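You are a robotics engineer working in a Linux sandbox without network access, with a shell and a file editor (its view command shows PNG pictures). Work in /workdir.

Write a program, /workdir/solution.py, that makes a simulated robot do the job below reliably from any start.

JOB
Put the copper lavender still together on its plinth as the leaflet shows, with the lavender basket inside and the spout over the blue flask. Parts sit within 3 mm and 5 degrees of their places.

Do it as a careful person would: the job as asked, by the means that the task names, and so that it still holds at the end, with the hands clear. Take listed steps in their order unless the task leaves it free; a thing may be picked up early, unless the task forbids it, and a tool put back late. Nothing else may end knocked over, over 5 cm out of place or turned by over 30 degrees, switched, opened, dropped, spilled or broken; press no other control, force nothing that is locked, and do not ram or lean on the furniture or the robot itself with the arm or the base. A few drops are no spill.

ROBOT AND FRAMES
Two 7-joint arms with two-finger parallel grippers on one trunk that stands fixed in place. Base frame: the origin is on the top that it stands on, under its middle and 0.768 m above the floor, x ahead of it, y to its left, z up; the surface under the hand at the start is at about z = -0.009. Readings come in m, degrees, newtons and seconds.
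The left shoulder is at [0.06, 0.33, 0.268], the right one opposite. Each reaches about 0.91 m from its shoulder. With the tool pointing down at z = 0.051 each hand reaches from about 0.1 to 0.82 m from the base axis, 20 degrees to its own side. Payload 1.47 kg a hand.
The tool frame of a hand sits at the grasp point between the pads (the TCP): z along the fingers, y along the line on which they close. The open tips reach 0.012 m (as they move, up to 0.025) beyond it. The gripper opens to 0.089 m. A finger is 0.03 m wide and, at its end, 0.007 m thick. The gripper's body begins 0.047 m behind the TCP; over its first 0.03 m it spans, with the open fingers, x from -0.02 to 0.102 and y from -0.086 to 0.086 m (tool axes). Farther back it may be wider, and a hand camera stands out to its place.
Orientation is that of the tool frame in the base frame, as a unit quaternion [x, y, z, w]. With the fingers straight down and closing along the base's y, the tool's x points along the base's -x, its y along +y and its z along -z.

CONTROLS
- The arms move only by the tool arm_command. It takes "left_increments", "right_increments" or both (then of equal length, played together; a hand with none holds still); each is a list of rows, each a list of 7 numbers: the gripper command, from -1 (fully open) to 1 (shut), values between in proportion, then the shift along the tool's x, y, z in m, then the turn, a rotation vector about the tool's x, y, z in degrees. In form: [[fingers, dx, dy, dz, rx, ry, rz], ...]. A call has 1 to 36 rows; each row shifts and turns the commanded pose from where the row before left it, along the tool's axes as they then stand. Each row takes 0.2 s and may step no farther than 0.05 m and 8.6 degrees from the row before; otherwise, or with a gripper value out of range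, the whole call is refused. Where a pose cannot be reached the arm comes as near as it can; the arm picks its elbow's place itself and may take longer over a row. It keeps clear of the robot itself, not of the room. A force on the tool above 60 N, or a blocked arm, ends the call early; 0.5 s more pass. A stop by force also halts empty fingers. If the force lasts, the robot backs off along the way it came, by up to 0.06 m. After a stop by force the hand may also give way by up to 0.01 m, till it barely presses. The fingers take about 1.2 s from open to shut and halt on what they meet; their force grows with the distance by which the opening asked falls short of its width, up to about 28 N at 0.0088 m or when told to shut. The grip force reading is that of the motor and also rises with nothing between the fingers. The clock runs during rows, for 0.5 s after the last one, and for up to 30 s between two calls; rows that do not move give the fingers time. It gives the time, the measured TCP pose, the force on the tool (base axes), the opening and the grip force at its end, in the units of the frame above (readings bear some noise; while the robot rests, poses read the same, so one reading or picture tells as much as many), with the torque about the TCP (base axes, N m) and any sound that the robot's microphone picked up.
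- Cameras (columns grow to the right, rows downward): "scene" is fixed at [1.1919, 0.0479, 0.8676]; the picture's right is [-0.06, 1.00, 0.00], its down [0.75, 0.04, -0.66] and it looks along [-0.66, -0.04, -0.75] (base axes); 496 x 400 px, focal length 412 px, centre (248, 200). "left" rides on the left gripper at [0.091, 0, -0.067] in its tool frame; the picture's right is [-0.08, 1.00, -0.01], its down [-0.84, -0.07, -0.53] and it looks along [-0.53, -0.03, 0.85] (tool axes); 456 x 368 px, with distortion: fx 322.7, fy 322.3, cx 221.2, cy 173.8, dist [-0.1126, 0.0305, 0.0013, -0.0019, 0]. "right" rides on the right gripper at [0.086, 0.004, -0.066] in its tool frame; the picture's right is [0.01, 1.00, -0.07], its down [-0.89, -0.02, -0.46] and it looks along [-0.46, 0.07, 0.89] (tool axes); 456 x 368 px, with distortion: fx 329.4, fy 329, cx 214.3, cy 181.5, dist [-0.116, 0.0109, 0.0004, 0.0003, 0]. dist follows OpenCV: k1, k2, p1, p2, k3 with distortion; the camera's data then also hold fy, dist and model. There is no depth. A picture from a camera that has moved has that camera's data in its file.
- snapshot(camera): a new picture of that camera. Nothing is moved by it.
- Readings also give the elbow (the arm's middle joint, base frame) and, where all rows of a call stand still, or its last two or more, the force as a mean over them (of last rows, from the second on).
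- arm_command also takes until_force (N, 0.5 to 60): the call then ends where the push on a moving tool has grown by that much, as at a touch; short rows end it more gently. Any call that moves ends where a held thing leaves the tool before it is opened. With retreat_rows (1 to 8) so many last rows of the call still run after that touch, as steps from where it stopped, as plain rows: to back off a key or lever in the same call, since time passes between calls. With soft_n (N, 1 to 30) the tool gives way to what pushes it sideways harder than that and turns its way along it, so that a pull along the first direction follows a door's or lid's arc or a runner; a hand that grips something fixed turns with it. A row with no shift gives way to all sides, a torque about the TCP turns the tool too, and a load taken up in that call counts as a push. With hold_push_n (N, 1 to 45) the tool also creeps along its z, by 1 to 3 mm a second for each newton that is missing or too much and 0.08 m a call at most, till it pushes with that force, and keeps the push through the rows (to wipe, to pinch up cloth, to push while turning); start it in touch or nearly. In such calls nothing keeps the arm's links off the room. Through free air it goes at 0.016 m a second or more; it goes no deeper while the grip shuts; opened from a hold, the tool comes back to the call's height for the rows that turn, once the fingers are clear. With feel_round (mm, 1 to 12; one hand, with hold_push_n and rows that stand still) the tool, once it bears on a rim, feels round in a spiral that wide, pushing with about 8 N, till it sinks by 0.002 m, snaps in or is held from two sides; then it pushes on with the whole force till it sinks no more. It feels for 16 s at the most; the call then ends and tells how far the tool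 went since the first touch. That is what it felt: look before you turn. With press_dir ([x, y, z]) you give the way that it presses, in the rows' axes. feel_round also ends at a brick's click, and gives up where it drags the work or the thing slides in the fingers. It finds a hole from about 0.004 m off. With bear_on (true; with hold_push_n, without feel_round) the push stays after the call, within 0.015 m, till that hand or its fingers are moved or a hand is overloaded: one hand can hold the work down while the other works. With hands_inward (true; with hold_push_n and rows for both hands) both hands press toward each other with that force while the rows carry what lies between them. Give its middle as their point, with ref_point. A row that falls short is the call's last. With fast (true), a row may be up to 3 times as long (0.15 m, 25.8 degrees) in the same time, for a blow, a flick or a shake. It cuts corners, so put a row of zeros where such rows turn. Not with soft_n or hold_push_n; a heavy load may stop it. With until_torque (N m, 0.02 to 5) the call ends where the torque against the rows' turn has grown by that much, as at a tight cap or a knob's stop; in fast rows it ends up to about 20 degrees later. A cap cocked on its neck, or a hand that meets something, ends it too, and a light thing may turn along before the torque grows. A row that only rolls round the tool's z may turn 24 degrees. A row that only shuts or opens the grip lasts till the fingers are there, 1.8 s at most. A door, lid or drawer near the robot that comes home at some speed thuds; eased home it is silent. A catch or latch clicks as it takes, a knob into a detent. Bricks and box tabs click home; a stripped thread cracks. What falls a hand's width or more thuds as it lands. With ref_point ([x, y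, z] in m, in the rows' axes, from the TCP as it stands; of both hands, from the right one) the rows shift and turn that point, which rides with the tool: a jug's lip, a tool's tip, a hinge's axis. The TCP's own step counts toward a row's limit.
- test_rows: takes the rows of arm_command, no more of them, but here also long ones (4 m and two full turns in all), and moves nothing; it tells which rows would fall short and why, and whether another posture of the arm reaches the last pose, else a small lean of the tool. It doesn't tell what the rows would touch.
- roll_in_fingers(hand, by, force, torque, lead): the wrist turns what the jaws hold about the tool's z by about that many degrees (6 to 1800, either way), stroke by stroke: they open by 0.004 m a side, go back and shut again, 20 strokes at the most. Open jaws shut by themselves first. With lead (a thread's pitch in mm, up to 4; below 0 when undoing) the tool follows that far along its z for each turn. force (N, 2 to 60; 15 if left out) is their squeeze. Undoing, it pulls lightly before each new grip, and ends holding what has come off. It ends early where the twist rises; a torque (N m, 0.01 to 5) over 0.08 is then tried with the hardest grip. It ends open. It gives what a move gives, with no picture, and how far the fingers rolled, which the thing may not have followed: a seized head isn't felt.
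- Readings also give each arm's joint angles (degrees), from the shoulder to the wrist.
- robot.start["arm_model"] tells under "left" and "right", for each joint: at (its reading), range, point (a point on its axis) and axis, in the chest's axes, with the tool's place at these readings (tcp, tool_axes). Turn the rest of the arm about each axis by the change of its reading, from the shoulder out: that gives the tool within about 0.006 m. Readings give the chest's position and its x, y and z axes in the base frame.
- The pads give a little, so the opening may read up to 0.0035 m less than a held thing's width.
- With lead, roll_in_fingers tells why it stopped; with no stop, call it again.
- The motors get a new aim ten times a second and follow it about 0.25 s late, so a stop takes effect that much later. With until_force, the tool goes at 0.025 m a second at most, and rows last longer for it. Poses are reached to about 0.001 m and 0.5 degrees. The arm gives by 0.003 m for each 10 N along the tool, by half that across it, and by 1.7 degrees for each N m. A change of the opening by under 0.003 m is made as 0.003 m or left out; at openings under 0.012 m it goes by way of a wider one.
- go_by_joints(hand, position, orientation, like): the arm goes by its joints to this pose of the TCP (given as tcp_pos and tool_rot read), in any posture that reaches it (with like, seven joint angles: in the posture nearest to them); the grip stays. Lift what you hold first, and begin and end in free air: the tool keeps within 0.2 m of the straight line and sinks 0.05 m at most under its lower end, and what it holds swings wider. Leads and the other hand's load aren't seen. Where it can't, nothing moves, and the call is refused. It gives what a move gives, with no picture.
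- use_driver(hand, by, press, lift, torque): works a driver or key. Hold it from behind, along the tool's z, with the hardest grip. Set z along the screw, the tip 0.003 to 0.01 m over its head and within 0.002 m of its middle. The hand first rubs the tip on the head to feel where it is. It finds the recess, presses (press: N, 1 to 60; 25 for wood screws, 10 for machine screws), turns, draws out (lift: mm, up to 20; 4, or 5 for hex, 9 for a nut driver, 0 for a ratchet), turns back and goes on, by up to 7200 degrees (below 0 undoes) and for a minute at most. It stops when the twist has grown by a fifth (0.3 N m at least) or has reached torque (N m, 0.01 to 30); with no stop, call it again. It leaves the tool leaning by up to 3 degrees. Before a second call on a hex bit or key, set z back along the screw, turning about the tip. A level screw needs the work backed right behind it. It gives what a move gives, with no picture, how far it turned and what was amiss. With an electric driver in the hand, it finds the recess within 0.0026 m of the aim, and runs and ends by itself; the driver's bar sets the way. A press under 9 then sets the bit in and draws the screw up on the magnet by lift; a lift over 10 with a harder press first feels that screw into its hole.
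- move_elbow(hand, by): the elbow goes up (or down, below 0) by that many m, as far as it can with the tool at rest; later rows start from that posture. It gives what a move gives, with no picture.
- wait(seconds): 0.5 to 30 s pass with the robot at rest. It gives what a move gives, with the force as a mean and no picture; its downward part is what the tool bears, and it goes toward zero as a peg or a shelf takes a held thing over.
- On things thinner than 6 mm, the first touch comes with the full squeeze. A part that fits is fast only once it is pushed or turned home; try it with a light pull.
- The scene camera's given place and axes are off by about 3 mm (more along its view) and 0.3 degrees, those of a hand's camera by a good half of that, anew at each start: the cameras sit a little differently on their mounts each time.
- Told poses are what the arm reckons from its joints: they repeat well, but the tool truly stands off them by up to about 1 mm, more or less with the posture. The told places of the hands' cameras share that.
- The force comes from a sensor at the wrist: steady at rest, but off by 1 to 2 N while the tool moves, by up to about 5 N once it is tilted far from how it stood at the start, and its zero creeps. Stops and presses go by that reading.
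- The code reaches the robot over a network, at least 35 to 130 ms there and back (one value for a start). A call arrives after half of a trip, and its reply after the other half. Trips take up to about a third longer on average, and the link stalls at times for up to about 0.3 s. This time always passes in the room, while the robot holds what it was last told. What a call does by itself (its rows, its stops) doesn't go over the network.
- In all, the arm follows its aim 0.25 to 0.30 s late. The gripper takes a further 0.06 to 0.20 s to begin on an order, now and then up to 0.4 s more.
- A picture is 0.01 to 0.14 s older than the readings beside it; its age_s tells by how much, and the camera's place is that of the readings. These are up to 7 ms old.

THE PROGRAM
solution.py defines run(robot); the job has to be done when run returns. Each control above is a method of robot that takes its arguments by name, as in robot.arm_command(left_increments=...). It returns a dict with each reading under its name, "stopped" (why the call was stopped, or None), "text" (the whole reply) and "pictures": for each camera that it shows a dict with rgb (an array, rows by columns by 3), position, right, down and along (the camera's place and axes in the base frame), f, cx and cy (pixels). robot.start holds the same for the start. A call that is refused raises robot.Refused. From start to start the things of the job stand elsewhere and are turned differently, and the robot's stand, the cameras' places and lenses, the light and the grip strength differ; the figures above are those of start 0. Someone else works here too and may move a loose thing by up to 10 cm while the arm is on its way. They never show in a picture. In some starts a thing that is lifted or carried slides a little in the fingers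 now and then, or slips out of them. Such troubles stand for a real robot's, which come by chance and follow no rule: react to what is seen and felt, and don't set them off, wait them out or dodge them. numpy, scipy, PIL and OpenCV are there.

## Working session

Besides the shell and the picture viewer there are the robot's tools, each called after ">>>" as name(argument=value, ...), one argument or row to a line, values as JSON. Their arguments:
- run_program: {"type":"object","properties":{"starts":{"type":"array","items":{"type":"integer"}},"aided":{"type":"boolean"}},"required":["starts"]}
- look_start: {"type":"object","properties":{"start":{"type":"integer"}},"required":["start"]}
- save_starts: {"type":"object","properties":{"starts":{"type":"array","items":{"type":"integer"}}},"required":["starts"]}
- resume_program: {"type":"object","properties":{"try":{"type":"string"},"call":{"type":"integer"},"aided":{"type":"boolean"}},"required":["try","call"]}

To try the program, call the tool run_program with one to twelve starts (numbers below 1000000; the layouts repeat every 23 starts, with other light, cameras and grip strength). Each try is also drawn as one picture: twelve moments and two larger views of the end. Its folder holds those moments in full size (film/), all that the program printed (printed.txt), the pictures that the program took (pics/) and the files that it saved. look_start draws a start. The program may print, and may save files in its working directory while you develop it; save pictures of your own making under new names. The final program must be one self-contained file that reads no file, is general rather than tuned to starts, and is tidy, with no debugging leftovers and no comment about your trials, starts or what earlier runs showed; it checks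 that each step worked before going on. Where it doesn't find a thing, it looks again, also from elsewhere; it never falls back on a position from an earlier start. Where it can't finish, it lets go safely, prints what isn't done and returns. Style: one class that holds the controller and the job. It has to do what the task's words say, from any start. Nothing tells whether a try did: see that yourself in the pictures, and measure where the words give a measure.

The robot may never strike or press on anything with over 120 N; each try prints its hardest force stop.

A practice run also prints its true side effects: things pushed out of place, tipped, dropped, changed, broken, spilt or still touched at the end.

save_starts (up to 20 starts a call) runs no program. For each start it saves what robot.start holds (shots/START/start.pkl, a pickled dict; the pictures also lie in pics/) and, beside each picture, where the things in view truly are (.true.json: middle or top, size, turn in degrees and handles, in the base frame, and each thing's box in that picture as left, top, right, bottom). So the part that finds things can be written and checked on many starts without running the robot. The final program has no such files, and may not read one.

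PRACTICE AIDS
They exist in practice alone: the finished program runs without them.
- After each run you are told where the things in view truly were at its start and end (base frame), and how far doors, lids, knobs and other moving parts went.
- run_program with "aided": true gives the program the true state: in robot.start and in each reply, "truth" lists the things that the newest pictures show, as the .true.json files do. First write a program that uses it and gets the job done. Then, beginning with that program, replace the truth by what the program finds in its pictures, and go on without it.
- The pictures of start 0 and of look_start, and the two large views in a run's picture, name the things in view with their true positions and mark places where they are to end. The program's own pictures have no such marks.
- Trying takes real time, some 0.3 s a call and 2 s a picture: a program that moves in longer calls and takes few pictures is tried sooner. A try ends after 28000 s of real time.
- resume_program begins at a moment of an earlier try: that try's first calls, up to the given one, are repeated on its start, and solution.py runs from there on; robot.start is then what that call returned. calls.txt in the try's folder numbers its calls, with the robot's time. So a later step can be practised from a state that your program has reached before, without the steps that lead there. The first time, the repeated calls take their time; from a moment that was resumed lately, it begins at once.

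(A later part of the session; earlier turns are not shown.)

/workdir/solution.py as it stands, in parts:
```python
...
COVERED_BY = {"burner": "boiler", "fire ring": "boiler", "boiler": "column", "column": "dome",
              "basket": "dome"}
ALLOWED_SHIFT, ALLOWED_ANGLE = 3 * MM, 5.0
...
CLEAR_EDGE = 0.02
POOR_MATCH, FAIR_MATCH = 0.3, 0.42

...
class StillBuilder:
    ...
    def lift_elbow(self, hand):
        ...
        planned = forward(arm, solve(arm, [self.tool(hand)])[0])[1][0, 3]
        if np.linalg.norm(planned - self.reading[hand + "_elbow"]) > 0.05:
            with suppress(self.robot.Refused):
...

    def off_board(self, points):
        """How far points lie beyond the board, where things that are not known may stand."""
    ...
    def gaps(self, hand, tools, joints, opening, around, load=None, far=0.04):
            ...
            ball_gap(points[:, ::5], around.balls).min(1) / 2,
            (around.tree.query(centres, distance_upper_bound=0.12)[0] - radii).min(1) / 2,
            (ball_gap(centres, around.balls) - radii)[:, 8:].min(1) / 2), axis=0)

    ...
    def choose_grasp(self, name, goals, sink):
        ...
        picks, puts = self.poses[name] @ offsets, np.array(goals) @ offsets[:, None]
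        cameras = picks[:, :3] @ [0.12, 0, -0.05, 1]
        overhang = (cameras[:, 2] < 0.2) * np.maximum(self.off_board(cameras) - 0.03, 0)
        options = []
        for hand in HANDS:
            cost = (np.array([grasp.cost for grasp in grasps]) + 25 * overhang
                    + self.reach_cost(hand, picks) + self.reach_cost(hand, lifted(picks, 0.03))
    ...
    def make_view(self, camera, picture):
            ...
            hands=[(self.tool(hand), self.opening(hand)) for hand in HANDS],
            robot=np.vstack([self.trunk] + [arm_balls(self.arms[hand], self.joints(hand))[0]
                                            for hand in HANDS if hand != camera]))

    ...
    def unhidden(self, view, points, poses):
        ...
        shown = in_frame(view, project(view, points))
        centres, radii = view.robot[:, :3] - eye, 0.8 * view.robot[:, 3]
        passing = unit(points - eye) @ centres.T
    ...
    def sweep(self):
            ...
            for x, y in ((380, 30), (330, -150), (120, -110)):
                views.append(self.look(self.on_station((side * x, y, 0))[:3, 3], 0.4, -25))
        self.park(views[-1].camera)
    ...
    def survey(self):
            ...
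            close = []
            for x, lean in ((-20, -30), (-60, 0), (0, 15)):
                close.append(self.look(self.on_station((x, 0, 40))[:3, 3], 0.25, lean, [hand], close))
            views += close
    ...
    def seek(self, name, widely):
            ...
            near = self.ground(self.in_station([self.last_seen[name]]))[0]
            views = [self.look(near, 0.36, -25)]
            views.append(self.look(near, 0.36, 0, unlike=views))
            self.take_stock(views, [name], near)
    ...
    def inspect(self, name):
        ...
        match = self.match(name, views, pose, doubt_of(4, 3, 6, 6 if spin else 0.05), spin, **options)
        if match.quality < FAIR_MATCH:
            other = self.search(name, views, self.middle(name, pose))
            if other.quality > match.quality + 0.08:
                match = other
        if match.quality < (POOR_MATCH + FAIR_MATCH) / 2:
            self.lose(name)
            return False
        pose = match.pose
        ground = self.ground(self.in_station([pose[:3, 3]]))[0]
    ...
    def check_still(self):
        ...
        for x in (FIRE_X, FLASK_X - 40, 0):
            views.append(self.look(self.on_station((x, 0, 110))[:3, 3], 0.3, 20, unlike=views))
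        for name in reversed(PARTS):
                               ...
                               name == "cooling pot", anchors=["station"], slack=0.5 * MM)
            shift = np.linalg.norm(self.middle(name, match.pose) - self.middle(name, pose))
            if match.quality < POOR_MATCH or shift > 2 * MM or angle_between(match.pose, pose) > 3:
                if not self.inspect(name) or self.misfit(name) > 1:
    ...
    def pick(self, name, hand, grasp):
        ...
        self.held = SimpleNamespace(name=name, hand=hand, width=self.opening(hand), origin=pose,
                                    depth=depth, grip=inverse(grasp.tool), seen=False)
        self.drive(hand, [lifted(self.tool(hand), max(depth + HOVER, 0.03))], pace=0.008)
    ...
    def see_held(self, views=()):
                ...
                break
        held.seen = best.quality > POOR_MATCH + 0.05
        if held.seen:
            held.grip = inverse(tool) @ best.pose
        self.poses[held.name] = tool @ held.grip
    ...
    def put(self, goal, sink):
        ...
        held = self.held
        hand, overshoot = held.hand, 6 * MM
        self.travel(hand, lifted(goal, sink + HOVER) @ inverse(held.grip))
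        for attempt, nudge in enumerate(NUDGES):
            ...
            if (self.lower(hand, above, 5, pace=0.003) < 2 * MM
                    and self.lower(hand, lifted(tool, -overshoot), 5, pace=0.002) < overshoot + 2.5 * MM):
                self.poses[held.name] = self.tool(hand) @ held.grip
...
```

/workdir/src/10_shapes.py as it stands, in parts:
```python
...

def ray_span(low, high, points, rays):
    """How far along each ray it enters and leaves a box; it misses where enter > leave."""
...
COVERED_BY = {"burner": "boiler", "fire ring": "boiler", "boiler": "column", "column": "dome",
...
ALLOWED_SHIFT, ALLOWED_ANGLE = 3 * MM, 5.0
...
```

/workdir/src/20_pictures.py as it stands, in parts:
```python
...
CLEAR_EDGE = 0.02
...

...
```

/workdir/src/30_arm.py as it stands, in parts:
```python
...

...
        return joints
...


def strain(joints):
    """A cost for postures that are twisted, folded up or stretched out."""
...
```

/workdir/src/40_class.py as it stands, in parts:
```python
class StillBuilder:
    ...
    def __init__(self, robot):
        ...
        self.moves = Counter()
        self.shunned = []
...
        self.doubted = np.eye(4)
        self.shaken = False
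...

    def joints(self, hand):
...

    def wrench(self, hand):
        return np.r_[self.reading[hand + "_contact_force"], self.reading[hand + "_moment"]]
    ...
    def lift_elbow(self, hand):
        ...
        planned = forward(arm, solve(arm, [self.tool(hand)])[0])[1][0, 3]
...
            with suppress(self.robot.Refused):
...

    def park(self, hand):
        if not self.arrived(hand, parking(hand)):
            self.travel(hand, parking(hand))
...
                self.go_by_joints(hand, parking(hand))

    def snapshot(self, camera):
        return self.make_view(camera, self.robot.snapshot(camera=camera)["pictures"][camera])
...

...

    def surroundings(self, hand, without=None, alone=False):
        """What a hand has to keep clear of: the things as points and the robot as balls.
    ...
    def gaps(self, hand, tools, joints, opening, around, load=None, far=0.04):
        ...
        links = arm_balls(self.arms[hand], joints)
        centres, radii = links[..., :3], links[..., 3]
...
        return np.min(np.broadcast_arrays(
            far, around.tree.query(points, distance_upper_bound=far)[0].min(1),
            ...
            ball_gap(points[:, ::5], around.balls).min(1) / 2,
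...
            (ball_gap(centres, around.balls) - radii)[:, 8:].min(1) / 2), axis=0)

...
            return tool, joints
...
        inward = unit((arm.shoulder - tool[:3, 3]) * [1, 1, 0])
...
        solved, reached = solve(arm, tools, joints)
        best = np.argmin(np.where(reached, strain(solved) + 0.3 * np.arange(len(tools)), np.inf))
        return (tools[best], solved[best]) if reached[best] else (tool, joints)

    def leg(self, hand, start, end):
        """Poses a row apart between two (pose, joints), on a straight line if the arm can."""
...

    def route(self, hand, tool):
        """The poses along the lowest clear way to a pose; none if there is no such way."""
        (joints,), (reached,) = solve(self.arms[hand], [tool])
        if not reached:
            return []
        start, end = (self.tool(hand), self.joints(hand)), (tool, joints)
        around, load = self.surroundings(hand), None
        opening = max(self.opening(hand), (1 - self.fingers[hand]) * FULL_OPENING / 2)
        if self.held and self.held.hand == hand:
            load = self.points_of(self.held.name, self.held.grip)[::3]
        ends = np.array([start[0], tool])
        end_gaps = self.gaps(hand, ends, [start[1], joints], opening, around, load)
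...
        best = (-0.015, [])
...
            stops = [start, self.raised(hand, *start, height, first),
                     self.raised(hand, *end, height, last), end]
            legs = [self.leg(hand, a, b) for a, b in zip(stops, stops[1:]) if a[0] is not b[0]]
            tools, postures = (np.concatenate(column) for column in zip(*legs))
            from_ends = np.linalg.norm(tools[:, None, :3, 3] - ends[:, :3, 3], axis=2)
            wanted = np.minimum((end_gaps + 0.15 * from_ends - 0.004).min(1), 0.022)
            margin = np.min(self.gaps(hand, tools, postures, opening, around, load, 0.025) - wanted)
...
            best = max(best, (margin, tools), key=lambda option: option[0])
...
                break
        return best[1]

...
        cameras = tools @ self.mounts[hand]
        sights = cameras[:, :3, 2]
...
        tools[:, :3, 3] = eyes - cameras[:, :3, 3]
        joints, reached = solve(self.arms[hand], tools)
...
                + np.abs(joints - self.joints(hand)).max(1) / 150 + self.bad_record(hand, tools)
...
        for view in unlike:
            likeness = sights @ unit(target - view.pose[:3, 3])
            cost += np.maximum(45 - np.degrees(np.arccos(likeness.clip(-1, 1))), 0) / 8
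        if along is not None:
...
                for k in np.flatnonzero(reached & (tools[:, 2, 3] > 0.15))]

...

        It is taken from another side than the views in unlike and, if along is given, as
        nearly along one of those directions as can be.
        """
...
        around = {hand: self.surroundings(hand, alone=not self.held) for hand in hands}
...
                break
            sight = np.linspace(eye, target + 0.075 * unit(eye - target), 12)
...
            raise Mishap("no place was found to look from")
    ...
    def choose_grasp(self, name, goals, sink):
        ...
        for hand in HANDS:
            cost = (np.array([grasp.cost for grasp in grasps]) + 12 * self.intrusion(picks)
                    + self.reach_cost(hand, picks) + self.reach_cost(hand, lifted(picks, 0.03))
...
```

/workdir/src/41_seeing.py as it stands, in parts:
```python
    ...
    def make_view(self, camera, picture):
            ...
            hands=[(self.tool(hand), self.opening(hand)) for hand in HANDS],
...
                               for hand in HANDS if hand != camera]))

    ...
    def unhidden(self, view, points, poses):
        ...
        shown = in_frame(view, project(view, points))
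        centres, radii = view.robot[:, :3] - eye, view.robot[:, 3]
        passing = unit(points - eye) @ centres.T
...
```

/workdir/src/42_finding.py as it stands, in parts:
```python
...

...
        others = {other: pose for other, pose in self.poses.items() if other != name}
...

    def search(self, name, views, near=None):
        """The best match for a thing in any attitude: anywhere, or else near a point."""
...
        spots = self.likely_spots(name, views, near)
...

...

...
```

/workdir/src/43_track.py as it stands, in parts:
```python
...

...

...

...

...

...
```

```bash
cd /workdir/dev && python3 - <<'E'
from ed import *
# --- arm
sub('''def strain(joints):''','''def unflipped(joints):
    """The same posture, told with the upper arm not twisted half round."""
    if abs(joints[2]) < 100:
        return joints
    return np.r_[joints[0] % 360 - 180, -joints[1], joints[2] % 360 - 180, joints[3:]]


def strain(joints):''')
redef('joints','''
    def joints(self, hand):
        return unflipped(np.array(self.reading[hand + "_joint angles"]))
''')
redef('park','''
    def park(self, hand):
        if not self.arrived(hand, parking(hand)):
            self.travel(hand, parking(hand))
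            if abs(self.reading[hand + "_joint angles"][2]) > 15:
                self.go_by_joints(hand, parking(hand))
''')
sub('''        if np.linalg.norm(planned - self.reading[hand + "_elbow"]) > 0.05:''','''        if planned[2] - self.reading[hand + "_elbow"][2] > 0.01:''')
sub('''            (around.tree.query(centres, distance_upper_bound=0.12)[0] - radii).min(1) / 2,
''','''            link_gaps[:, :4].min(1) + 0.03, link_gaps[:, 4:].min(1) / 2,
''')
sub('''        centres, radii = links[..., :3], links[..., 3]
''','''        centres, radii = links[..., :3], links[..., 3]
        link_gaps = around.tree.query(centres, distance_upper_bound=0.16)[0] - radii
''')
redef('off_board','''
    def intrusion(self, tools):
        """How deep each pose takes a hand into the space round the board, where other things stand."""
        reach = 0.1 if self.held else 0.02
        corners = np.array([(0, 0.05, reach), (0, -0.05, reach), (0.12, 0, -0.05), (0, 0, -0.12),
                            (0, 0, -0.25)])
        points = corners @ tools[:, :3, :3].transpose(0, 2, 1) + tools[:, None, :3, 3]
        tallest = np.interp(beyond(BOARD, self.in_station(points)), (35, 60, 120), (0, 0.19, 0.28))
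        return np.maximum(tallest - points[..., 2] + [0, 0, 0, 0.05, 0.06], 0).max(1)
''')
redef('raised','''
    def raised(self, hand, tool, joints, height, aside=(0, 0)):
        """The pose and joints nearest to these with the TCP at least that high, and so far aside."""
        if tool[2, 3] >= height and not any(aside):
            return tool, joints
        arm, shift = self.arms[hand], np.r_[aside, max(height - tool[2, 3], 0)]
        inward = unit((arm.shoulder - tool[:3, 3]) * [1, 1, 0])
        tools = [frame(shift + inward * pull) @ tool for pull in sorted(np.arange(-0.2, 0.3, 0.02), key=abs)]
        solved, reached = solve(arm, tools, joints)
        best = np.argmin(np.where(reached, strain(solved) + 0.3 * np.arange(len(tools)), np.inf))
        return (tools[best], solved[best]) if reached[best] else (tool, joints)
''')
redef('route','''
    def route(self, hand, tool):
        """The poses along the lowest clear way to a pose; none if there is no such way."""
        (joints,), (reached,) = solve(self.arms[hand], [tool])
        if not reached:
            return []
        start, end = (self.tool(hand), self.joints(hand)), (tool, joints)
        around, load = self.surroundings(hand), None
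        opening = max(self.opening(hand), (1 - self.fingers[hand]) * FULL_OPENING / 2)
        if self.held and self.held.hand == hand:
            load = self.points_of(self.held.name, self.held.grip)[::3]
        ends = np.array([start[0], tool])
        end_gaps = self.gaps(hand, ends, [start[1], joints], opening, around, load)
        lowest = ends[:, 2, 3].min()
        direct = [(height, (0, 0), (0, 0)) for height in np.arange(lowest, lowest + 0.45, 0.035)]
        detours = [(height, *self.chance.normal(0, 0.06, (2, 2))) for height in np.linspace(lowest, 0.5, 70)]
        best = (-0.015, [])
        for count, (height, first, last) in enumerate(direct + detours):
            stops = [start, self.raised(hand, *start, height, first),
                     self.raised(hand, *end, height, last), end]
            legs = [self.leg(hand, a, b) for a, b in zip(stops, stops[1:]) if a[0] is not b[0]]
            tools, postures = (np.concatenate(column) for column in zip(*legs))
            from_ends = np.linalg.norm(tools[:, None, :3, 3] - ends[:, :3, 3], axis=2)
            wanted = np.minimum((end_gaps + 0.15 * from_ends - 0.004).min(1), 0.022)
            margin = np.min(self.gaps(hand, tools, postures, opening, around, load, 0.025) - wanted)
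            granted = np.max(self.intrusion(ends) * (from_ends < 0.2), 1) + 0.02
            margin = min(margin, 0) - np.max((self.intrusion(tools) - granted).clip(0, 0.12)) / 15
            best = max(best, (margin, tools), key=lambda option: option[0])
            if best[0] > -0.0001 * (1 + count / 2):
                break
        return best[1]
''')
sub('''        self.shunned = []
''','''        self.shunned = []
        self.chance = np.random.default_rng(0)
''')
redef('look','''
    def stances(self, hand, target, distance, slant, unlike, along):
        """Costs, tool poses, joints and eyes of the ways in which a hand can look at a point."""
        ways = grid(np.arange(0, 360, 20), slant + np.array([-30, -15, 0, 15, 30]), (1, 1.25, 1.6, 2.1))
        dip = np.degrees(np.arccos(self.mounts[hand][2, 2]))
        tools = np.array([hand_attitude(heading, tip - dip) for heading, tip, _ in ways])
        cameras = tools @ self.mounts[hand]
        sights = cameras[:, :3, 2]
        eyes = target - distance * ways[:, 2:] * sights
        tools[:, :3, 3] = eyes - cameras[:, :3, 3]
        joints, reached = solve(self.arms[hand], tools)
        cost = (strain(joints) + np.abs(ways[:, 1] - slant) / 25 + 4 * ways[:, 2]
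                + np.abs(joints - self.joints(hand)).max(1) / 150 + self.bad_record(hand, tools)
                + 40 * self.intrusion(tools)
                + 1.5 * (not self.arrived(other_hand(hand), parking(other_hand(hand)))))
        for view in unlike:
            likeness = sights @ unit(target - view.pose[:3, 3])
            cost += np.maximum(45 - np.degrees(np.arccos(likeness.clip(-1, 1))), 0) / 8
        if along is not None:
            cost += 8 * np.linalg.norm(sights[:, None] - unit(np.array(along)), axis=2).min(1)
        return [(cost[k], hand, tools[k], joints[k], eyes[k])
                for k in np.flatnonzero(reached & (tools[:, 2, 3] > 0.15))]

    def look(self, target, distance, slant, hands=HANDS, unlike=(), along=None):
        """A picture of a point from a hand, about slant degrees off the vertical.

        It is taken from another side than the views in unlike and, if along is given, as
        nearly along one of those directions as can be.
        """
        options = [way for hand in hands for way in self.stances(hand, target, distance, slant, unlike, along)]
        around = {hand: self.surroundings(hand, alone=not self.held) for hand in hands}
        best = (np.inf, None, None)
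        for cost, hand, tool, joints, eye in sorted(options, key=lambda option: option[0]):
            if cost > best[0]:
                break
            sight = np.linspace(eye, target + 0.075 * unit(eye - target), 12)
            cost += 8 * (around[hand].tree.query(sight)[0].min() < 0.01)
            if cost < best[0] and self.gaps(hand, [tool], joints, FULL_OPENING, around[hand])[0] > 0.025:
                best = (cost, hand, tool)
        _, hand, tool = best
        if not hand:
            raise Mishap("no place was found to look from")
        if not self.held:
            self.park(other_hand(hand))
        self.set_fingers(hand, FULL_OPENING)
        self.travel(hand, tool)
        self.rest(hand)
        return self.snapshot(hand)
''')
sub('''        cameras = picks[:, :3] @ [0.12, 0, -0.05, 1]
        overhang = (cameras[:, 2] < 0.2) * np.maximum(self.off_board(cameras) - 0.03, 0)
''','')
sub("+ 25 * overhang","+ 12 * self.intrusion(picks)")
sub("[:3, 3], 0.4, -25))","[:3, 3], 0.4, 5))")
sub('''            for x, lean in ((-20, -30), (-60, 0), (0, 15)):
                close.append(self.look(self.on_station((x, 0, 40))[:3, 3], 0.25, lean, [hand], close))''',
'''            for x, slant in ((-20, 0), (-60, 30), (0, 45)):
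                with suppress(Mishap):
                    close.append(self.look(self.on_station((x, 0, 40))[:3, 3], 0.25, slant, [hand], close))''')
sub('''                views.append(self.look(self.on_station((side * x, y, 0))[:3, 3], 0.4, 5))
        self.park(views[-1].camera)
''','''                with suppress(Mishap):
                    views.append(self.look(self.on_station((side * x, y, 0))[:3, 3], 0.4, 5))
        for hand in HANDS:
            self.park(hand)
''')
sub("self.look(near, 0.36, -25)","self.look(near, 0.36, 5)")
sub("self.look(near, 0.36, 0, unlike","self.look(near, 0.36, 35, unlike")
sub("0.3, 20, unlike=views","0.3, 50, unlike=views")
redef('close_views','''
    def close_views(self, name):
        """Pictures of a part from close by and from the sides that show its pose best."""
        pose = self.poses[name]
        target = self.middle(name, pose)
        if name == "coil":
            views = [self.look(target, 0.2, 15, along=[pose[:3, :3] @ (-0.3, -0.13, -1)])]
            if name not in self.set_down:
                views.append(self.look(target, 0.2, 15, along=[pose[:3, :3] @ (0.3, 0.13, -1)]))
                pose = self.match(name, views, pose, doubt_of(4, 1, 2, 1), spin=True).pose
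            if angle_between(pose, self.poses[name]) > 30:
                views.append(self.look(target, 0.2, 15, along=[pose[:3, :3] @ (-0.3, -0.13, -1)]))
        else:
            views = [self.look(target, 0.2, 5 if target[2] < 0.08 else 25)]
        broadside = [side * pose[:3, 1] - UP for side in (-1, 1)] if name == "pipe" else None
        for slant in (45, 35) if name in KEYED else (45,):
            views.append(self.look(target, 0.2, slant, unlike=views, along=broadside))
        return views
''')
sub('''        if match.quality < FAIR_MATCH:
            other = self.search(name, views, self.middle(name, pose))
            if other.quality > match.quality + 0.08:
                match = other
        if match.quality < (POOR_MATCH + FAIR_MATCH) / 2:
            self.lose(name)
            return False
''','''        as_left = name in self.set_down and not self.differs(name, match.pose, 4 * MM, 6)
        if match.quality < (FAINT_MATCH if as_left else FAIR_MATCH):
            other = self.search(name, views, self.middle(name, pose))
            if other.quality > match.quality + 0.05:
                match = other
            if match.quality < (POOR_MATCH + FAIR_MATCH) / 2:
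                self.lose(name)
                return False
''')
sub("POOR_MATCH, FAIR_MATCH = 0.3, 0.42","FAINT_MATCH, POOR_MATCH, FAIR_MATCH = 0.24, 0.3, 0.42")
sub('''    def misfit(self, name):''','''    def differs(self, name, pose, shift, angle):
        """Whether a pose is further than that from a part's known pose."""
        known = self.poses[name]
        turned = (angle_between(pose, known) if name in KEYED
                  else np.degrees(np.linalg.norm(pose[:3, 2] - known[:3, 2])))
        return np.linalg.norm(self.middle(name, pose) - self.middle(name, known)) > shift or turned > angle

    def misfit(self, name):''')
sub('''            shift = np.linalg.norm(self.middle(name, match.pose) - self.middle(name, pose))
            if match.quality < POOR_MATCH or shift > 2 * MM or angle_between(match.pose, pose) > 3:''',
'''            if match.quality < FAINT_MATCH or self.differs(name, match.pose, 2.5 * MM, 4):''')
sub('''              "basket": "dome"}''','''              "basket": "dome", "coil": "pipe"}''')
# occlusion by the robot
sub('''            robot=np.vstack([self.trunk] + [arm_balls(self.arms[hand], self.joints(hand))[0]
                                            for hand in HANDS if hand != camera]))''','''            robot=np.vstack([self.trunk * [1, 1, 1, 0.8]]
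                            + [arm_balls(self.arms[hand], self.joints(hand))[0] * [1, 1, 1, 1.3]
                               for hand in HANDS if hand != camera]))''')
sub("0.8 * view.robot[:, 3]","view.robot[:, 3]")
# in-hand height
sub('''        held.seen = best.quality > POOR_MATCH + 0.05
        if held.seen:
''','''        sag = (tool @ held.taken - best.pose)[2, 3]
        if -6 * MM < sag < 1.5 * MM and len(views) == 1:
            axes[2] *= 0.01
            best = self.match(held.name, views, lifted(best.pose, sag), axes @ axes.T, slack=1e-5)
        held.seen = best.quality > POOR_MATCH
        if held.seen:
''')
sub('''depth=depth, grip=inverse(grasp.tool), seen=False)''','''depth=depth, taken=inverse(grasp.tool), grip=inverse(grasp.tool))''')
sub('''        hand, overshoot = held.hand, 6 * MM
''','''        hand, overshoot, leeway = held.hand, 6 * MM, (3.2 if 0 < sink < 8 * MM else 4.5) * MM
''')
sub("< overshoot + 2.5 * MM):","< overshoot + leeway):")
sub("            self.set_down.add(held.name)\n","            self.set_down.add(held.name)\n")
# explain away the known things' edges
sub('''    def search(self, name, views, near=None):
        """The best match for a thing in any attitude: anywhere, or else near a point."""
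''','''    def unexplained(self, view, name):
        """A copy of a view in which the edges of all other known things are faint."""
        kept = np.ones(view.edges.shape[:2], np.float32)
        others = {other: pose for other, pose in self.poses.items() if other != name}
        for other, pose in others.items():
            _, pixels, normals = self.drawn(view, other, pose, *self.seen_outline(view, other, others))
            dashes = pixels[:, None] + np.array([-2, 2])[:, None] * normals[:, None, ::-1] * [1, -1]
            cv2.polylines(kept, np.int32(dashes * 8), False, 0.05, 2, shift=3)
        return SimpleNamespace(**{**vars(view), "edges": view.edges * kept[..., None]})

    def search(self, name, views, near=None):
        """The best match for a thing in any attitude: anywhere, or else near a point."""
        views = [self.unexplained(view, name) for view in views]
''')
E
grep -n "off_board" ../src/*.py; cat > t.py <<'E'
from lab import *
b,R=at('012_start15',80); t0=time.time(); r=b.route('left',lifted(b.aim_for('cooling pot'),.021)@inverse(b.held.grip)); print(len(r),time.time()-t0,r[::4,:3,3].round(2).tolist())
for run in('012_start1','012_start14'):
    R=records(run+'/'); k=16
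    while k<len(R):
        j=k
        while j<len(R) and R[j]['tag']==R[k]['tag']: j+=1
        if R[k]['tag'].startswith('inspect'):
            n=R[k]['tag'][8:]; b,_=at(run,k,R); V=[view_of(b,r) for r in R[k:j]]; near=b.middle(n,b.poses[n]); T=R[j-1]['truth']; f=[]
            for o in [o for o in ('column','dome','cooling pot','coil','fire ring','burner') if o not in b.placed and o!=n and np.linalg.norm(b.poses[o][:2,3]-near[:2])>.25][:2]:
                f.append(f"{o[:4]} {b.search(o,V,near).quality:.2f}")
            b.lose(n); m=b.search(n,V,near); print(run[-2:],n[:6],f"{m.quality:.2f}",err(b,n,m.pose,T).round().tolist(),f)
        k=j
E
python3 t.py
```

```text
35 5.9553611278533936 [[0.2, -0.24, 0.12], [0.24, -0.2, 0.22], [0.27, -0.16, 0.32], [0.32, -0.12, 0.34], [0.38, -0.08, 0.34], [0.43, -0.04, 0.34], [0.48, 0.01, 0.34], [0.54, 0.05, 0.34], [0.49, 0.05, 0.23]]
t1 burner 0.73 [1.0, 0.0, 1.0, 1.0, 0.0] ['colu 0.10', 'dome 0.10']
t1 burner 0.59 [-1.0, 0.0, 0.0, 1.0, 0.0] ['colu 0.18', 'dome 0.11']
t1 fire r 0.70 [-0.0, -0.0, 0.0, 0.0, 0.0] ['dome 0.08', 'coil 0.13']
t1 fire r 0.53 [-0.0, 0.0, 0.0, 0.0, 0.0] ['colu 0.09', 'dome 0.16']
t1 boiler 0.68 [-0.0, -0.0, 1.0, 0.0, 0.0] ['colu 0.22', 'dome 0.28']
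t1 boiler 0.67 [0.0, 0.0, 1.0, 0.0, 0.0] ['colu 0.36', 'dome 0.34']
t1 column 0.58 [-0.0, -0.0, -0.0, 1.0, 0.0] ['coil 0.12']
t1 column 0.39 [1.0, -0.0, -1.0, 2.0, 0.0] ['dome 0.44', 'coil 0.23']
t1 basket 0.59 [-0.0, 1.0, 3.0, 2.0, 0.0] ['dome 0.11', 'cool 0.20']
t1 basket 0.50 [0.0, 0.0, -0.0, 1.0, 0.0] ['dome 0.40', 'coil 0.30']
t1 dome 0.61 [0.0, -1.0, -0.0, 0.0, 0.0] ['coil 0.09']
t1 dome 0.44 [1.0, 0.0, 1.0, 0.0, 0.0] ['coil 0.23']
t1 flask 0.68 [1.0, -1.0, 0.0, 1.0, 0.0] ['coil 0.16']
t1 flask 0.61 [0.0, -0.0, 1.0, 1.0, 0.0] ['cool 0.18']
t1 coolin 0.69 [1.0, 0.0, 0.0, 0.0, -0.0] ['coil 0.14']
t1 coolin 0.65 [1.0, 1.0, 0.0, 0.0, -1.0] []
t1 coil 0.51 [0.0, 1.0, 1.0, 0.0, -63.0] []
t1 coil 0.40 [1.0, -0.0, -0.0, 1.0, 0.0] []
t1 pipe 0.56 [-0.0, 0.0, -1.0, 0.0, 0.0] []
t1 pipe 0.51 [0.0, -1.0, 0.0, 1.0, 0.0] []
14 burner 0.52 [0.0, -0.0, 2.0, -0.0, 0.0] ['colu 0.15', 'dome 0.24']
14 burner 0.50 [0.0, -0.0, 2.0, 2.0, 0.0] ['colu 0.19', 'cool 0.25']
14 fire r 0.59 [0.0, -0.0, -0.0, 1.0, 0.0] ['coil 0.19']
14 fire r 0.54 [-0.0, 0.0, 1.0, 0.0, 0.0] ['colu 0.06', 'cool 0.15']
14 boiler 0.62 [0.0, -0.0, 1.0, 0.0, 0.0] ['colu 0.13', 'dome 0.18']
14 boiler 0.57 [1.0, -0.0, 1.0, 0.0, 0.0] ['colu 0.41', 'cool 0.19']
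14 column 0.56 [0.0, 0.0, 2.0, 0.0, 0.0] ['coil 0.14']
14 column 0.51 [1.0, -0.0, 2.0, 1.0, 0.0] ['cool 0.33', 'coil 0.29']
14 basket 0.54 [1.0, 1.0, 0.0, 0.0, 0.0] ['dome 0.11', 'cool 0.03']
14 basket 0.38 [1.0, -1.0, 2.0, 2.0, 0.0] ['cool 0.41', 'coil 0.34']
14 dome 0.62 [0.0, 0.0, 1.0, 0.0, 0.0] ['coil 0.10']
14 dome 0.46 [0.0, -0.0, 0.0, 0.0, 0.0] ['cool 0.26', 'coil 0.28']
14 flask 0.59 [0.0, 1.0, 1.0, 1.0, 0.0] ['cool 0.13', 'coil 0.09']
14 flask 0.57 [-0.0, -1.0, 2.0, 1.0, 0.0] ['cool 0.07']
14 coolin 0.62 [-0.0, -3.0, 2.0, 0.0, 6.0] ['coil 0.08']
14 coolin 0.68 [-0.0, -0.0, 2.0, 0.0, 0.0] ['coil 0.13']
14 coolin 0.51 [-0.0, 0.0, 1.0, 0.0, 1.0] ['coil 0.21']
14 coil 0.48 [0.0, 0.0, 2.0, 0.0, 4.0] []
14 coil 0.36 [2.0, 4.0, 2.0, 4.0, 4.0] []
```

```bash
cd /workdir/dev && python3 - <<'E'
from ed import *
sub('''def ray_span(''','''def share_within(name, places):
    """The share of places, given in a part's model, that lie well within its round hull."""
    within = np.zeros(len(places), bool)
    for piece in (piece for piece in SHAPES[name] if piece.kind == "lathe"):
        radii = np.max(piece.solid * np.arange(piece.solid.shape[1]), 1) / 4
        girths = [np.interp(places[:, 2] + dz, np.arange(len(radii)) / 4, radii, 0, 0) for dz in (-3, 3)]
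        within |= np.hypot(*places[:, :2].T) < np.minimum(*girths) - 1.5
    return within.mean()


def ray_span(''')
sub('''        def merit(match):
            points = self.points_of(name, match.pose)[::5]
            below = self.ground(self.in_station(points))
            sunk = np.mean(points[:, 2] < below[:, 2] - 6 * MM) > 0.01 and name in PARTS
            upright = 1.4 if tilt_of(match.pose) < 35 else 1
            return -1 if sunk else max(match.evidence, 1e-5) * match.quality * upright

        best = max((self.match(name, views, pose, doubt_of(6, 3, 12, 12)) for pose in guesses), key=merit)
        return self.match(name, views, best.pose, doubt_of(3, 2, 3, 3), spin=True)
''','''        def merit(match):
            upright = 1.4 if tilt_of(match.pose) < 35 else 1
            return self.possible(name, match.pose) * max(match.evidence, 1e-5) * match.quality * upright

        best = max((self.match(name, views, pose, doubt_of(6, 3, 12, 12)) for pose in guesses), key=merit)
        best = self.match(name, views, best.pose, doubt_of(3, 2, 3, 3), spin=True)
        best.quality *= self.possible(name, best.pose)
        return best
''')
sub('''    def unexplained(self''','''    def possible(self, name, pose):
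        """Whether a part can be there: not sunk into the top, nor through another part's wall."""
        if name not in PARTS:
            return True
        points = self.points_of(name, pose)[::3]
        for other in set(PARTS) & set(self.poses) - {name}:
            theirs = self.points_of(other, self.poses[other])[::3]
            if min(share_within(other, moved(inverse(self.poses[other] @ self.size_of(other)), points)),
                   share_within(name, moved(inverse(pose @ self.size_of(name)), theirs))) > 0.04:
                return False
        return np.mean(points[:, 2] < self.ground(self.in_station(points))[:, 2] - 6 * MM) < 0.01

    def unexplained(self''')
E
cat > t2.py <<'E'
from lab import *
b,R=at('012_start1',100)
for n in PARTS:
    o=[]
    for m in PARTS:
        if m!=n:
            v=max(min(share_within(m,moved(inverse(b.poses[m]@b.size_of(m)),b.points_of(n,P))),share_within(n,moved(inverse(P@b.size_of(n)),b.points_of(m,b.poses[m])))) for P in (b.poses[n],frame((.002,0,-.002))@b.poses[n]))
            if v>0: o.append((m,round(float(v),3)))
    print(n,o)
E
python3 t2.py; python3 t.py | grep -E "boiler|column|basket|dome " | cut -c1-90
```

```text
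burner []
fire ring []
boiler [('fire ring', 0.026), ('column', 0.001)]
column [('boiler', 0.013), ('basket', 0.048)]
basket [('column', 0.015), ('dome', 0.001)]
dome [('basket', 0.001)]
flask []
cooling pot []
coil [('cooling pot', 0.0)]
pipe []
t1 burner 0.73 [1.0, 0.0, 1.0, 1.0, 0.0] ['colu 0.00', 'dome 0.10']
t1 burner 0.59 [-1.0, 0.0, 0.0, 1.0, 0.0] ['colu 0.00', 'dome 0.11']
t1 fire r 0.70 [-0.0, -0.0, 0.0, 0.0, 0.0] ['dome 0.00', 'coil 0.00']
t1 fire r 0.53 [-0.0, 0.0, 0.0, 0.0, 0.0] ['colu 0.09', 'dome 0.16']
t1 boiler 0.68 [-0.0, -0.0, 1.0, 0.0, 0.0] ['colu 0.05', 'dome 0.17']
t1 boiler 0.67 [0.0, 0.0, 1.0, 0.0, 0.0] ['colu 0.19', 'dome 0.00']
t1 column 0.58 [-0.0, -0.0, -0.0, 1.0, 0.0] ['coil 0.00']
t1 column 0.39 [1.0, -0.0, -1.0, 2.0, 0.0] ['dome 0.00', 'coil 0.03']
t1 basket 0.59 [-0.0, 1.0, 3.0, 2.0, 0.0] ['dome 0.11', 'cool 0.20']
t1 basket 0.50 [0.0, 0.0, -0.0, 1.0, 0.0] ['dome 0.11', 'coil 0.03']
t1 dome 0.61 [0.0, -1.0, -0.0, 0.0, 0.0] ['coil 0.00']
t1 dome 0.44 [1.0, 0.0, 1.0, 0.0, 0.0] ['coil 0.06']
14 burner 0.52 [0.0, -0.0, 2.0, -0.0, 0.0] ['colu 0.04', 'dome 0.02']
14 boiler 0.62 [0.0, -0.0, 1.0, 0.0, 0.0] ['colu 0.00', 'dome 0.00']
14 boiler 0.57 [1.0, -0.0, 1.0, 0.0, 0.0] ['colu 0.10', 'cool 0.12']
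14 column 0.56 [0.0, 0.0, 2.0, 0.0, 0.0] ['coil 0.00']
14 column 0.51 [1.0, -0.0, 2.0, 1.0, 0.0] ['cool 0.07', 'coil 0.05']
14 basket 0.54 [1.0, 1.0, 0.0, 0.0, 0.0] ['dome 0.11', 'cool 0.03']
14 basket 0.38 [1.0, -1.0, 2.0, 2.0, 0.0] ['cool 0.05', 'coil 0.05']
14 dome 0.62 [0.0, 0.0, 1.0, 0.0, 0.0] ['coil 0.00']
14 dome 0.46 [0.0, -0.0, 0.0, 0.0, 0.0] ['cool 0.07', 'coil 0.06']
```

```bash
cd /workdir/dev && python3 - <<'E'
from ed import *
sub("theirs))) > 0.04:","theirs))) > 0.06:")
sub('''            self.lose(name)
            match = self.search(name, views, near)''','''            self.lose(name)
        for name in names:
            match = self.search(name, views, near)''')
E
cd .. && python3 dev/build.py hooks
```

```text
1918 lines
```

>>> run_program(
  starts=[2,3,5,9,11,13,17,21],
  aided=true,
)

```text
start 2: the program ran to its end; ended at 755 s after 466 calls; force stops 0; side effects: none; picture: runs/013_start2/film.png
truly, at the start (base frame, m): spirit burner middle [0.597, -0.016, 0.021], turned -11.0 degrees; iron fire ring middle [0.189, -0.066, 0.029], turned 129.0 degrees; copper boiler middle [0.601, 0.324, 0.041], turned 35.0 degrees; copper column middle [0.298, -0.322, 0.035], turned 175.0 degrees; lavender basket middle [0.773, 0.184, 0.036], turned 51.0 degrees; onion dome middle [0.308, -0.201, 0.041], turned -97.0 degrees; blue essence flask middle [0.41, -0.077, 0.027], turned -165.0 degrees; cooling pot middle [0.127, -0.195, 0.039], turned -7.0 degrees; cooling coil middle [0.689, 0.229, 0.06], turned -80.0 degrees; swan neck pipe middle [0.544, -0.003, 0.057], turned 49.0 degrees; leaflet middle [0.344, 0.472, 0.125], turned 51.0 degrees; still parts board middle [0.445, 0.044, 0.031], turned 49.0 degrees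; still plinth middle [0.408, 0.076, 0.047], turned 49.0 degrees; olive jar lid middle [0.751, 0.504, 0.12], turned to -0.0 degrees (shut 0.0, open 115.0); olive jar middle [0.75, 0.504, 0.053], turned 98.0 degrees; olive jar clasp middle [0.804, 0.511, 0.115], turned to 0.0 degrees (shut 0.0, open 85.0)
truly, at the end (base frame, m): iron fire ring middle [0.348, 0.006, 0.046], turned 147.0 degrees; copper boiler middle [0.348, 0.006, 0.1], turned -24.0 degrees; copper column middle [0.349, 0.006, 0.157], turned -109.0 degrees; onion dome middle [0.349, 0.005, 0.215], turned -94.0 degrees; blue essence flask middle [0.487, 0.167, 0.044], turned -91.0 degrees; cooling pot middle [0.452, 0.125, 0.121], turned 49.0 degrees; cooling coil middle [0.438, 0.108, 0.146], turned 49.0 degrees; swan neck pipe middle [0.394, 0.056, 0.236], turned 49.0 degrees; leaflet middle [0.344, 0.472, 0.125], turned 51.0 degrees
truly, parts that move: olive jar lid turns from 0 (shut) to 115 (open) degrees: -0 at the start, -0 to -0 on the way, -0 at the end; olive jar clasp turns from 0 (shut) to 85 (open) degrees: 0 at the start, 0 to 0 on the way, 0 at the end

start 3: the program ran to its end; ended at 829 s after 519 calls; force stops 0; side effects: none; picture: runs/013_start3/film.png
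truly, at the start (base frame, m): spirit burner middle [0.648, 0.105, 0.024], turned 176.0 degrees; iron fire ring middle [0.195, -0.037, 0.033], turned -31.0 degrees; copper boiler middle [0.702, 0.337, 0.045], turned 89.0 degrees; copper column middle [0.206, -0.314, 0.038], turned -27.0 degrees; lavender basket middle [0.781, 0.084, 0.039], turned 1.0 degrees; onion dome middle [0.39, -0.241, 0.045], turned -127.0 degrees; blue essence flask middle [0.555, -0.173, 0.019], turned -63.0 degrees; cooling pot middle [0.177, -0.213, 0.042], turned 78.0 degrees; cooling coil middle [0.604, 0.273, 0.063], turned -69.0 degrees; swan neck pipe middle [0.564, -0.049, 0.06], turned 39.0 degrees; leaflet middle [0.448, 0.483, 0.128], turned 28.0 degrees; still plinth middle [0.447, 0.051, 0.051], turned 39.0 degrees; still parts board middle [0.477, 0.014, 0.034], turned 39.0 degrees
truly, at the end (base frame, m): iron fire ring middle [0.377, -0.006, 0.05], turned -47.0 degrees; copper boiler middle [0.377, -0.006, 0.104], turned 38.0 degrees; copper column middle [0.377, -0.006, 0.161], turned 60.0 degrees; onion dome middle [0.378, -0.007, 0.219], turned -111.0 degrees; blue essence flask middle [0.539, 0.126, 0.047], turned 23.0 degrees; cooling pot middle [0.497, 0.091, 0.125], turned 39.0 degrees; cooling coil middle [0.481, 0.077, 0.15], turned 39.0 degrees; swan neck pipe middle [0.429, 0.035, 0.241], turned 39.0 degrees; leaflet middle [0.448, 0.483, 0.128], turned 28.0 degrees
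truly, parts that move: brown carton back bottom flap turns from 90 (shut) to 0 (open) degrees: 0 at the start, 0 to 0 on the way, 0 at the end; brown carton back wall turns from 90 (shut) to 0 (open) degrees: 178 at the start, 178 to 178 on the way, 178 at the end
Trying again: the cooling pot slipped out of the fingers.

start 5: the program ran to its end; ended at 872 s after 516 calls; force stops 0; side effects: none; picture: runs/013_start5/film.png
truly, at the start (base frame, m): spirit burner middle [0.681, 0.009, 0.026], turned 74.0 degrees; iron fire ring middle [0.26, -0.114, 0.035], turned -68.0 degrees; copper boiler middle [0.761, 0.404, 0.043], turned -117.0 degrees; copper column middle [0.168, -0.272, 0.041], turned -20.0 degrees; lavender basket middle [0.802, 0.2, 0.042], turned 2.0 degrees; onion dome middle [0.353, -0.193, 0.047], turned 45.0 degrees; blue essence flask middle [0.575, -0.085, 0.033], turned -158.0 degrees; cooling pot middle [0.121, -0.198, 0.045], turned -118.0 degrees; cooling coil middle [0.566, 0.289, 0.067], turned 37.0 degrees; swan neck pipe middle [0.567, -0.036, 0.064], turned 40.0 degrees; leaflet middle [0.457, 0.49, 0.13], turned 35.0 degrees; still plinth middle [0.445, 0.063, 0.054], turned 40.0 degrees; still parts board middle [0.476, 0.026, 0.037], turned 40.0 degrees
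truly, at the end (base frame, m): iron fire ring middle [0.375, 0.003, 0.053], turned -119.0 degrees; copper boiler middle [0.376, 0.003, 0.108], turned -25.0 degrees; copper column middle [0.375, 0.003, 0.168], turned -64.0 degrees; onion dome middle [0.376, 0.002, 0.227], turned 56.0 degrees; blue essence flask middle [0.537, 0.141, 0.05], turned -69.0 degrees; cooling pot middle [0.493, 0.105, 0.13], turned 40.0 degrees; cooling coil middle [0.478, 0.091, 0.156], turned 39.0 degrees; swan neck pipe middle [0.427, 0.046, 0.249], turned 41.0 degrees; leaflet middle [0.457, 0.49, 0.13], turned 35.0 degrees

start 9: the program ran to its end; ended at 835 s after 264 calls; force stops 0; side effects: none; picture: runs/013_start9/film.png
truly, at the start (base frame, m): spirit burner middle [0.53, 0.063, 0.025], turned -50.0 degrees; iron fire ring middle [0.143, -0.073, 0.035], turned 100.0 degrees; copper boiler middle [0.668, 0.309, 0.047], turned -98.0 degrees; copper column middle [0.141, -0.26, 0.04], turned 168.0 degrees; lavender basket middle [0.679, 0.205, 0.041], turned -79.0 degrees; onion dome middle [0.231, -0.248, 0.047], turned -9.0 degrees; blue essence flask middle [0.563, -0.02, 0.032], turned -24.0 degrees; cooling pot middle [0.067, -0.177, 0.044], turned 156.0 degrees; cooling coil middle [0.773, 0.199, 0.066], turned 111.0 degrees; swan neck pipe middle [0.509, -0.017, 0.063], turned 41.0 degrees; leaflet middle [0.432, 0.501, 0.129], turned 54.0 degrees; still plinth middle [0.382, 0.082, 0.053], turned 41.0 degrees; still parts board middle [0.415, 0.045, 0.036], turned 41.0 degrees; pestle middle [0.205, 0.579, 0.076], turned 36.0 degrees
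truly, at the end (base frame, m): iron fire ring middle [0.313, 0.02, 0.052], turned 54.0 degrees; copper boiler middle [0.312, 0.02, 0.108], turned -151.0 degrees; copper column middle [0.141, -0.26, 0.04], turned 168.0 degrees; lavender basket middle [0.679, 0.205, 0.041], turned -79.0 degrees; onion dome middle [0.231, -0.248, 0.047], turned -9.0 degrees; blue essence flask middle [0.563, -0.02, 0.032], turned -24.0 degrees; cooling pot middle [0.067, -0.177, 0.044], turned 156.0 degrees; cooling coil middle [0.773, 0.199, 0.066], turned 111.0 degrees; swan neck pipe middle [0.509, -0.017, 0.063], turned 41.0 degrees; leaflet middle [0.432, 0.501, 0.129], turned 54.0 degrees; pestle middle [0.205, 0.579, 0.076], turned 36.0 degrees
Trying again: no way was found to take hold of the column.
Trying again: no way was found to take hold of the column.
Trying again: no way was found to take hold of the column.
Trying again: no way was found to take hold of the column.
Trying again: no way was found to take hold of the column.
Trying again: no way was found to take hold of the column.
Trying again: no way was found to take hold of the column.
Trying again: no way was found to take hold of the column.
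Trying again: no way was found to take hold of the column.
Trying again: no way was found to take hold of the column.
Trying again: no way was found to take hold of the column.
Trying again: no way was found to take hold of the column.
Giving up: too many tries were needed for the column. Not done: column, basket, dome, flask, cooling pot, coil, pipe.

start 11: the program ran to its end; ended at 694 s after 375 calls; force stops 0; side effects: none; picture: runs/013_start11/film.png
truly, at the start (base frame, m): spirit burner middle [0.614, 0.005, 0.026], turned 159.0 degrees; iron fire ring middle [0.404, -0.393, 0.035], turned -78.0 degrees; copper boiler middle [0.409, 0.159, 0.047], turned 19.0 degrees; copper column middle [0.494, -0.517, 0.04], turned 158.0 degrees; lavender basket middle [0.633, 0.233, 0.041], turned 18.0 degrees; onion dome middle [0.549, -0.417, 0.047], turned -93.0 degrees; blue essence flask middle [0.692, -0.259, 0.015], turned -97.0 degrees; cooling pot middle [0.386, -0.484, 0.044], turned 1.0 degrees; cooling coil middle [0.58, 0.125, 0.065], turned -10.0 degrees; swan neck pipe middle [0.598, -0.123, 0.063], turned 86.0 degrees; leaflet middle [0.235, 0.168, 0.13], turned 86.0 degrees; still plinth middle [0.448, -0.141, 0.053], turned 86.0 degrees; still parts board middle [0.494, -0.144, 0.036], turned 86.0 degrees
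truly, at the end (base frame, m): iron fire ring middle [0.443, -0.229, 0.052], turned -56.0 degrees; copper boiler middle [0.442, -0.23, 0.106], turned -20.0 degrees; copper column middle [0.441, -0.229, 0.164], turned -164.0 degrees; lavender basket middle [0.442, -0.229, 0.179], turned 48.0 degrees; onion dome middle [0.441, -0.229, 0.222], turned -69.0 degrees; blue essence flask middle [0.692, -0.259, 0.015], turned -97.0 degrees; cooling pot middle [0.386, -0.484, 0.044], turned 1.0 degrees; cooling coil middle [0.58, 0.125, 0.065], turned -10.0 degrees; swan neck pipe middle [0.598, -0.123, 0.063], turned 86.0 degrees; rusk packet middle [0.213, -0.658, 0.09], turned 118.0 degrees
truly, parts that move: brown carton back bottom flap turns from 90 (shut) to 0 (open) degrees: 0 at the start, 0 to 0 on the way, 0 at the end
Trying again: no way was found to take hold of the flask.
Trying again: no way was found to take hold of the flask.
Trying again: no way was found to take hold of the flask.
Trying again: no way was found to take hold of the flask.
Trying again: no way was found to take hold of the flask.
Trying again: no way was found to take hold of the flask.
Trying again: no way was found to take hold of the flask.
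Trying again: no way was found to take hold of the flask.
Trying again: no way was found to take hold of the flask.
Trying again: no way was found to take hold of the flask.
Trying again: no way was found to take hold of the flask.
Trying again: no way was found to take hold of the flask.
Giving up: too many tries were needed for the flask. Not done: flask, cooling pot, coil, pipe.

start 13: the program ran to its end; ended at 828 s after 493 calls; force stops 0; side effects: none; picture: runs/013_start13/film.png
truly, at the start (base frame, m): spirit burner middle [0.64, 0.041, 0.029], turned 157.0 degrees; iron fire ring middle [0.19, -0.065, 0.039], turned -90.0 degrees; copper boiler middle [0.704, 0.324, 0.051], turned -159.0 degrees; copper column middle [0.294, -0.348, 0.045], turned 67.0 degrees; lavender basket middle [0.777, 0.156, 0.045], turned 61.0 degrees; onion dome middle [0.376, -0.235, 0.051], turned 128.0 degrees; blue essence flask middle [0.669, -0.018, 0.036], turned 56.0 degrees; cooling pot middle [0.122, -0.23, 0.049], turned 156.0 degrees; cooling coil middle [0.568, 0.27, 0.071], turned -80.0 degrees; swan neck pipe middle [0.558, -0.066, 0.068], turned 44.0 degrees; leaflet middle [0.428, 0.463, 0.132], turned 47.0 degrees; still plinth middle [0.431, 0.026, 0.057], turned 44.0 degrees; still parts board middle [0.464, -0.009, 0.04], turned 44.0 degrees
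truly, at the end (base frame, m): iron fire ring middle [0.365, -0.038, 0.057], turned -24.0 degrees; copper boiler middle [0.364, -0.038, 0.113], turned 168.0 degrees; copper column middle [0.365, -0.039, 0.174], turned 155.0 degrees; onion dome middle [0.366, -0.04, 0.235], turned 156.0 degrees; blue essence flask middle [0.517, 0.108, 0.054], turned 64.0 degrees; cooling pot middle [0.477, 0.07, 0.136], turned 44.0 degrees; cooling coil middle [0.462, 0.054, 0.162], turned 44.0 degrees; swan neck pipe middle [0.414, 0.007, 0.258], turned 45.0 degrees; leaflet middle [0.428, 0.463, 0.132], turned 47.0 degrees

start 17: the program ran to its end; ended at 837 s after 509 calls; force stops 0; side effects: none; picture: runs/013_start17/film.png
truly, at the start (base frame, m): spirit burner middle [0.671, 0.035, 0.019], turned 126.0 degrees; iron fire ring middle [0.514, -0.399, 0.028], turned 38.0 degrees; copper boiler middle [0.446, 0.309, 0.034], turned 116.0 degrees; copper column middle [0.687, -0.52, 0.034], turned -101.0 degrees; lavender basket middle [0.621, 0.247, 0.034], turned 19.0 degrees; onion dome middle [0.664, -0.348, 0.04], turned -37.0 degrees; blue essence flask middle [0.705, -0.082, 0.026], turned -145.0 degrees; cooling pot middle [0.566, -0.509, 0.037], turned 28.0 degrees; cooling coil middle [0.401, 0.183, 0.059], turned -45.0 degrees; swan neck pipe middle [0.668, -0.098, 0.056], turned 95.0 degrees; still plinth middle [0.523, -0.139, 0.046], turned 95.0 degrees; still parts board middle [0.569, -0.135, 0.029], turned 95.0 degrees; leaflet middle [0.249, 0.071, 0.123], turned 95.0 degrees; milk pitcher middle [0.293, -0.359, 0.061], turned -67.0 degrees
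truly, at the end (base frame, m): iron fire ring middle [0.532, -0.227, 0.045], turned 128.0 degrees; copper boiler middle [0.532, -0.226, 0.099], turned 131.0 degrees; copper column middle [0.532, -0.226, 0.157], turned -84.0 degrees; onion dome middle [0.532, -0.226, 0.215], turned -28.0 degrees; blue essence flask middle [0.513, -0.024, 0.043], turned -51.0 degrees; cooling pot middle [0.516, -0.078, 0.12], turned 98.0 degrees; cooling coil middle [0.519, -0.097, 0.145], turned 98.0 degrees; swan neck pipe middle [0.526, -0.162, 0.236], turned 96.0 degrees; milk pitcher middle [0.293, -0.359, 0.061], turned -67.0 degrees
truly, parts that move: brown carton front bottom flap turns from 90 (shut) to 0 (open) degrees: 0 at the start, 0 to 0 on the way, 0 at the end; brown carton left bottom flap turns from 90 (shut) to 0 (open) degrees: 0 at the start, 0 to 0 on the way, 0 at the end

start 21: the program ran to its end; ended at 924 s after 528 calls; force stops 0; side effects: none; picture: runs/013_start21/film.png
truly, at the start (base frame, m): spirit burner middle [0.562, 0.098, 0.021], turned -151.0 degrees; iron fire ring middle [0.229, -0.051, 0.03], turned -121.0 degrees; copper boiler middle [0.662, 0.438, 0.042], turned -32.0 degrees; copper column middle [0.276, -0.24, 0.036], turned -3.0 degrees; lavender basket middle [0.709, 0.268, 0.036], turned 94.0 degrees; onion dome middle [0.343, -0.156, 0.042], turned -152.0 degrees; blue essence flask middle [0.513, 0.038, 0.028], turned 60.0 degrees; cooling pot middle [0.09, -0.167, 0.039], turned -125.0 degrees; cooling coil middle [0.596, 0.322, 0.06], turned -71.0 degrees; swan neck pipe middle [0.493, 0.079, 0.057], turned 51.0 degrees; leaflet middle [0.325, 0.534, 0.126], turned 60.0 degrees; still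 parts board middle [0.396, 0.121, 0.031], turned 51.0 degrees; still plinth middle [0.359, 0.15, 0.048], turned 51.0 degrees
truly, at the end (base frame, m): iron fire ring middle [0.305, 0.081, 0.047], turned -123.0 degrees; copper boiler middle [0.304, 0.082, 0.1], turned -7.0 degrees; copper column middle [0.304, 0.082, 0.158], turned -57.0 degrees; onion dome middle [0.303, 0.082, 0.215], turned -120.0 degrees; blue essence flask middle [0.432, 0.24, 0.044], turned 156.0 degrees; cooling pot middle [0.398, 0.199, 0.121], turned 51.0 degrees; cooling coil middle [0.384, 0.182, 0.146], turned 51.0 degrees; swan neck pipe middle [0.343, 0.132, 0.237], turned 50.0 degrees; leaflet middle [0.331, 0.56, 0.126], turned 56.0 degrees; pestle middle [0.126, 0.617, 0.073], turned -123.0 degrees
truly, parts that move: brown carton front bottom flap turns from 90 (shut) to 0 (open) degrees: 0 at the start, 0 to 0 on the way, 0 at the end; brown carton left bottom flap turns from 90 (shut) to 0 (open) degrees: 0 at the start, 0 to 0 on the way, 0 at the end
```

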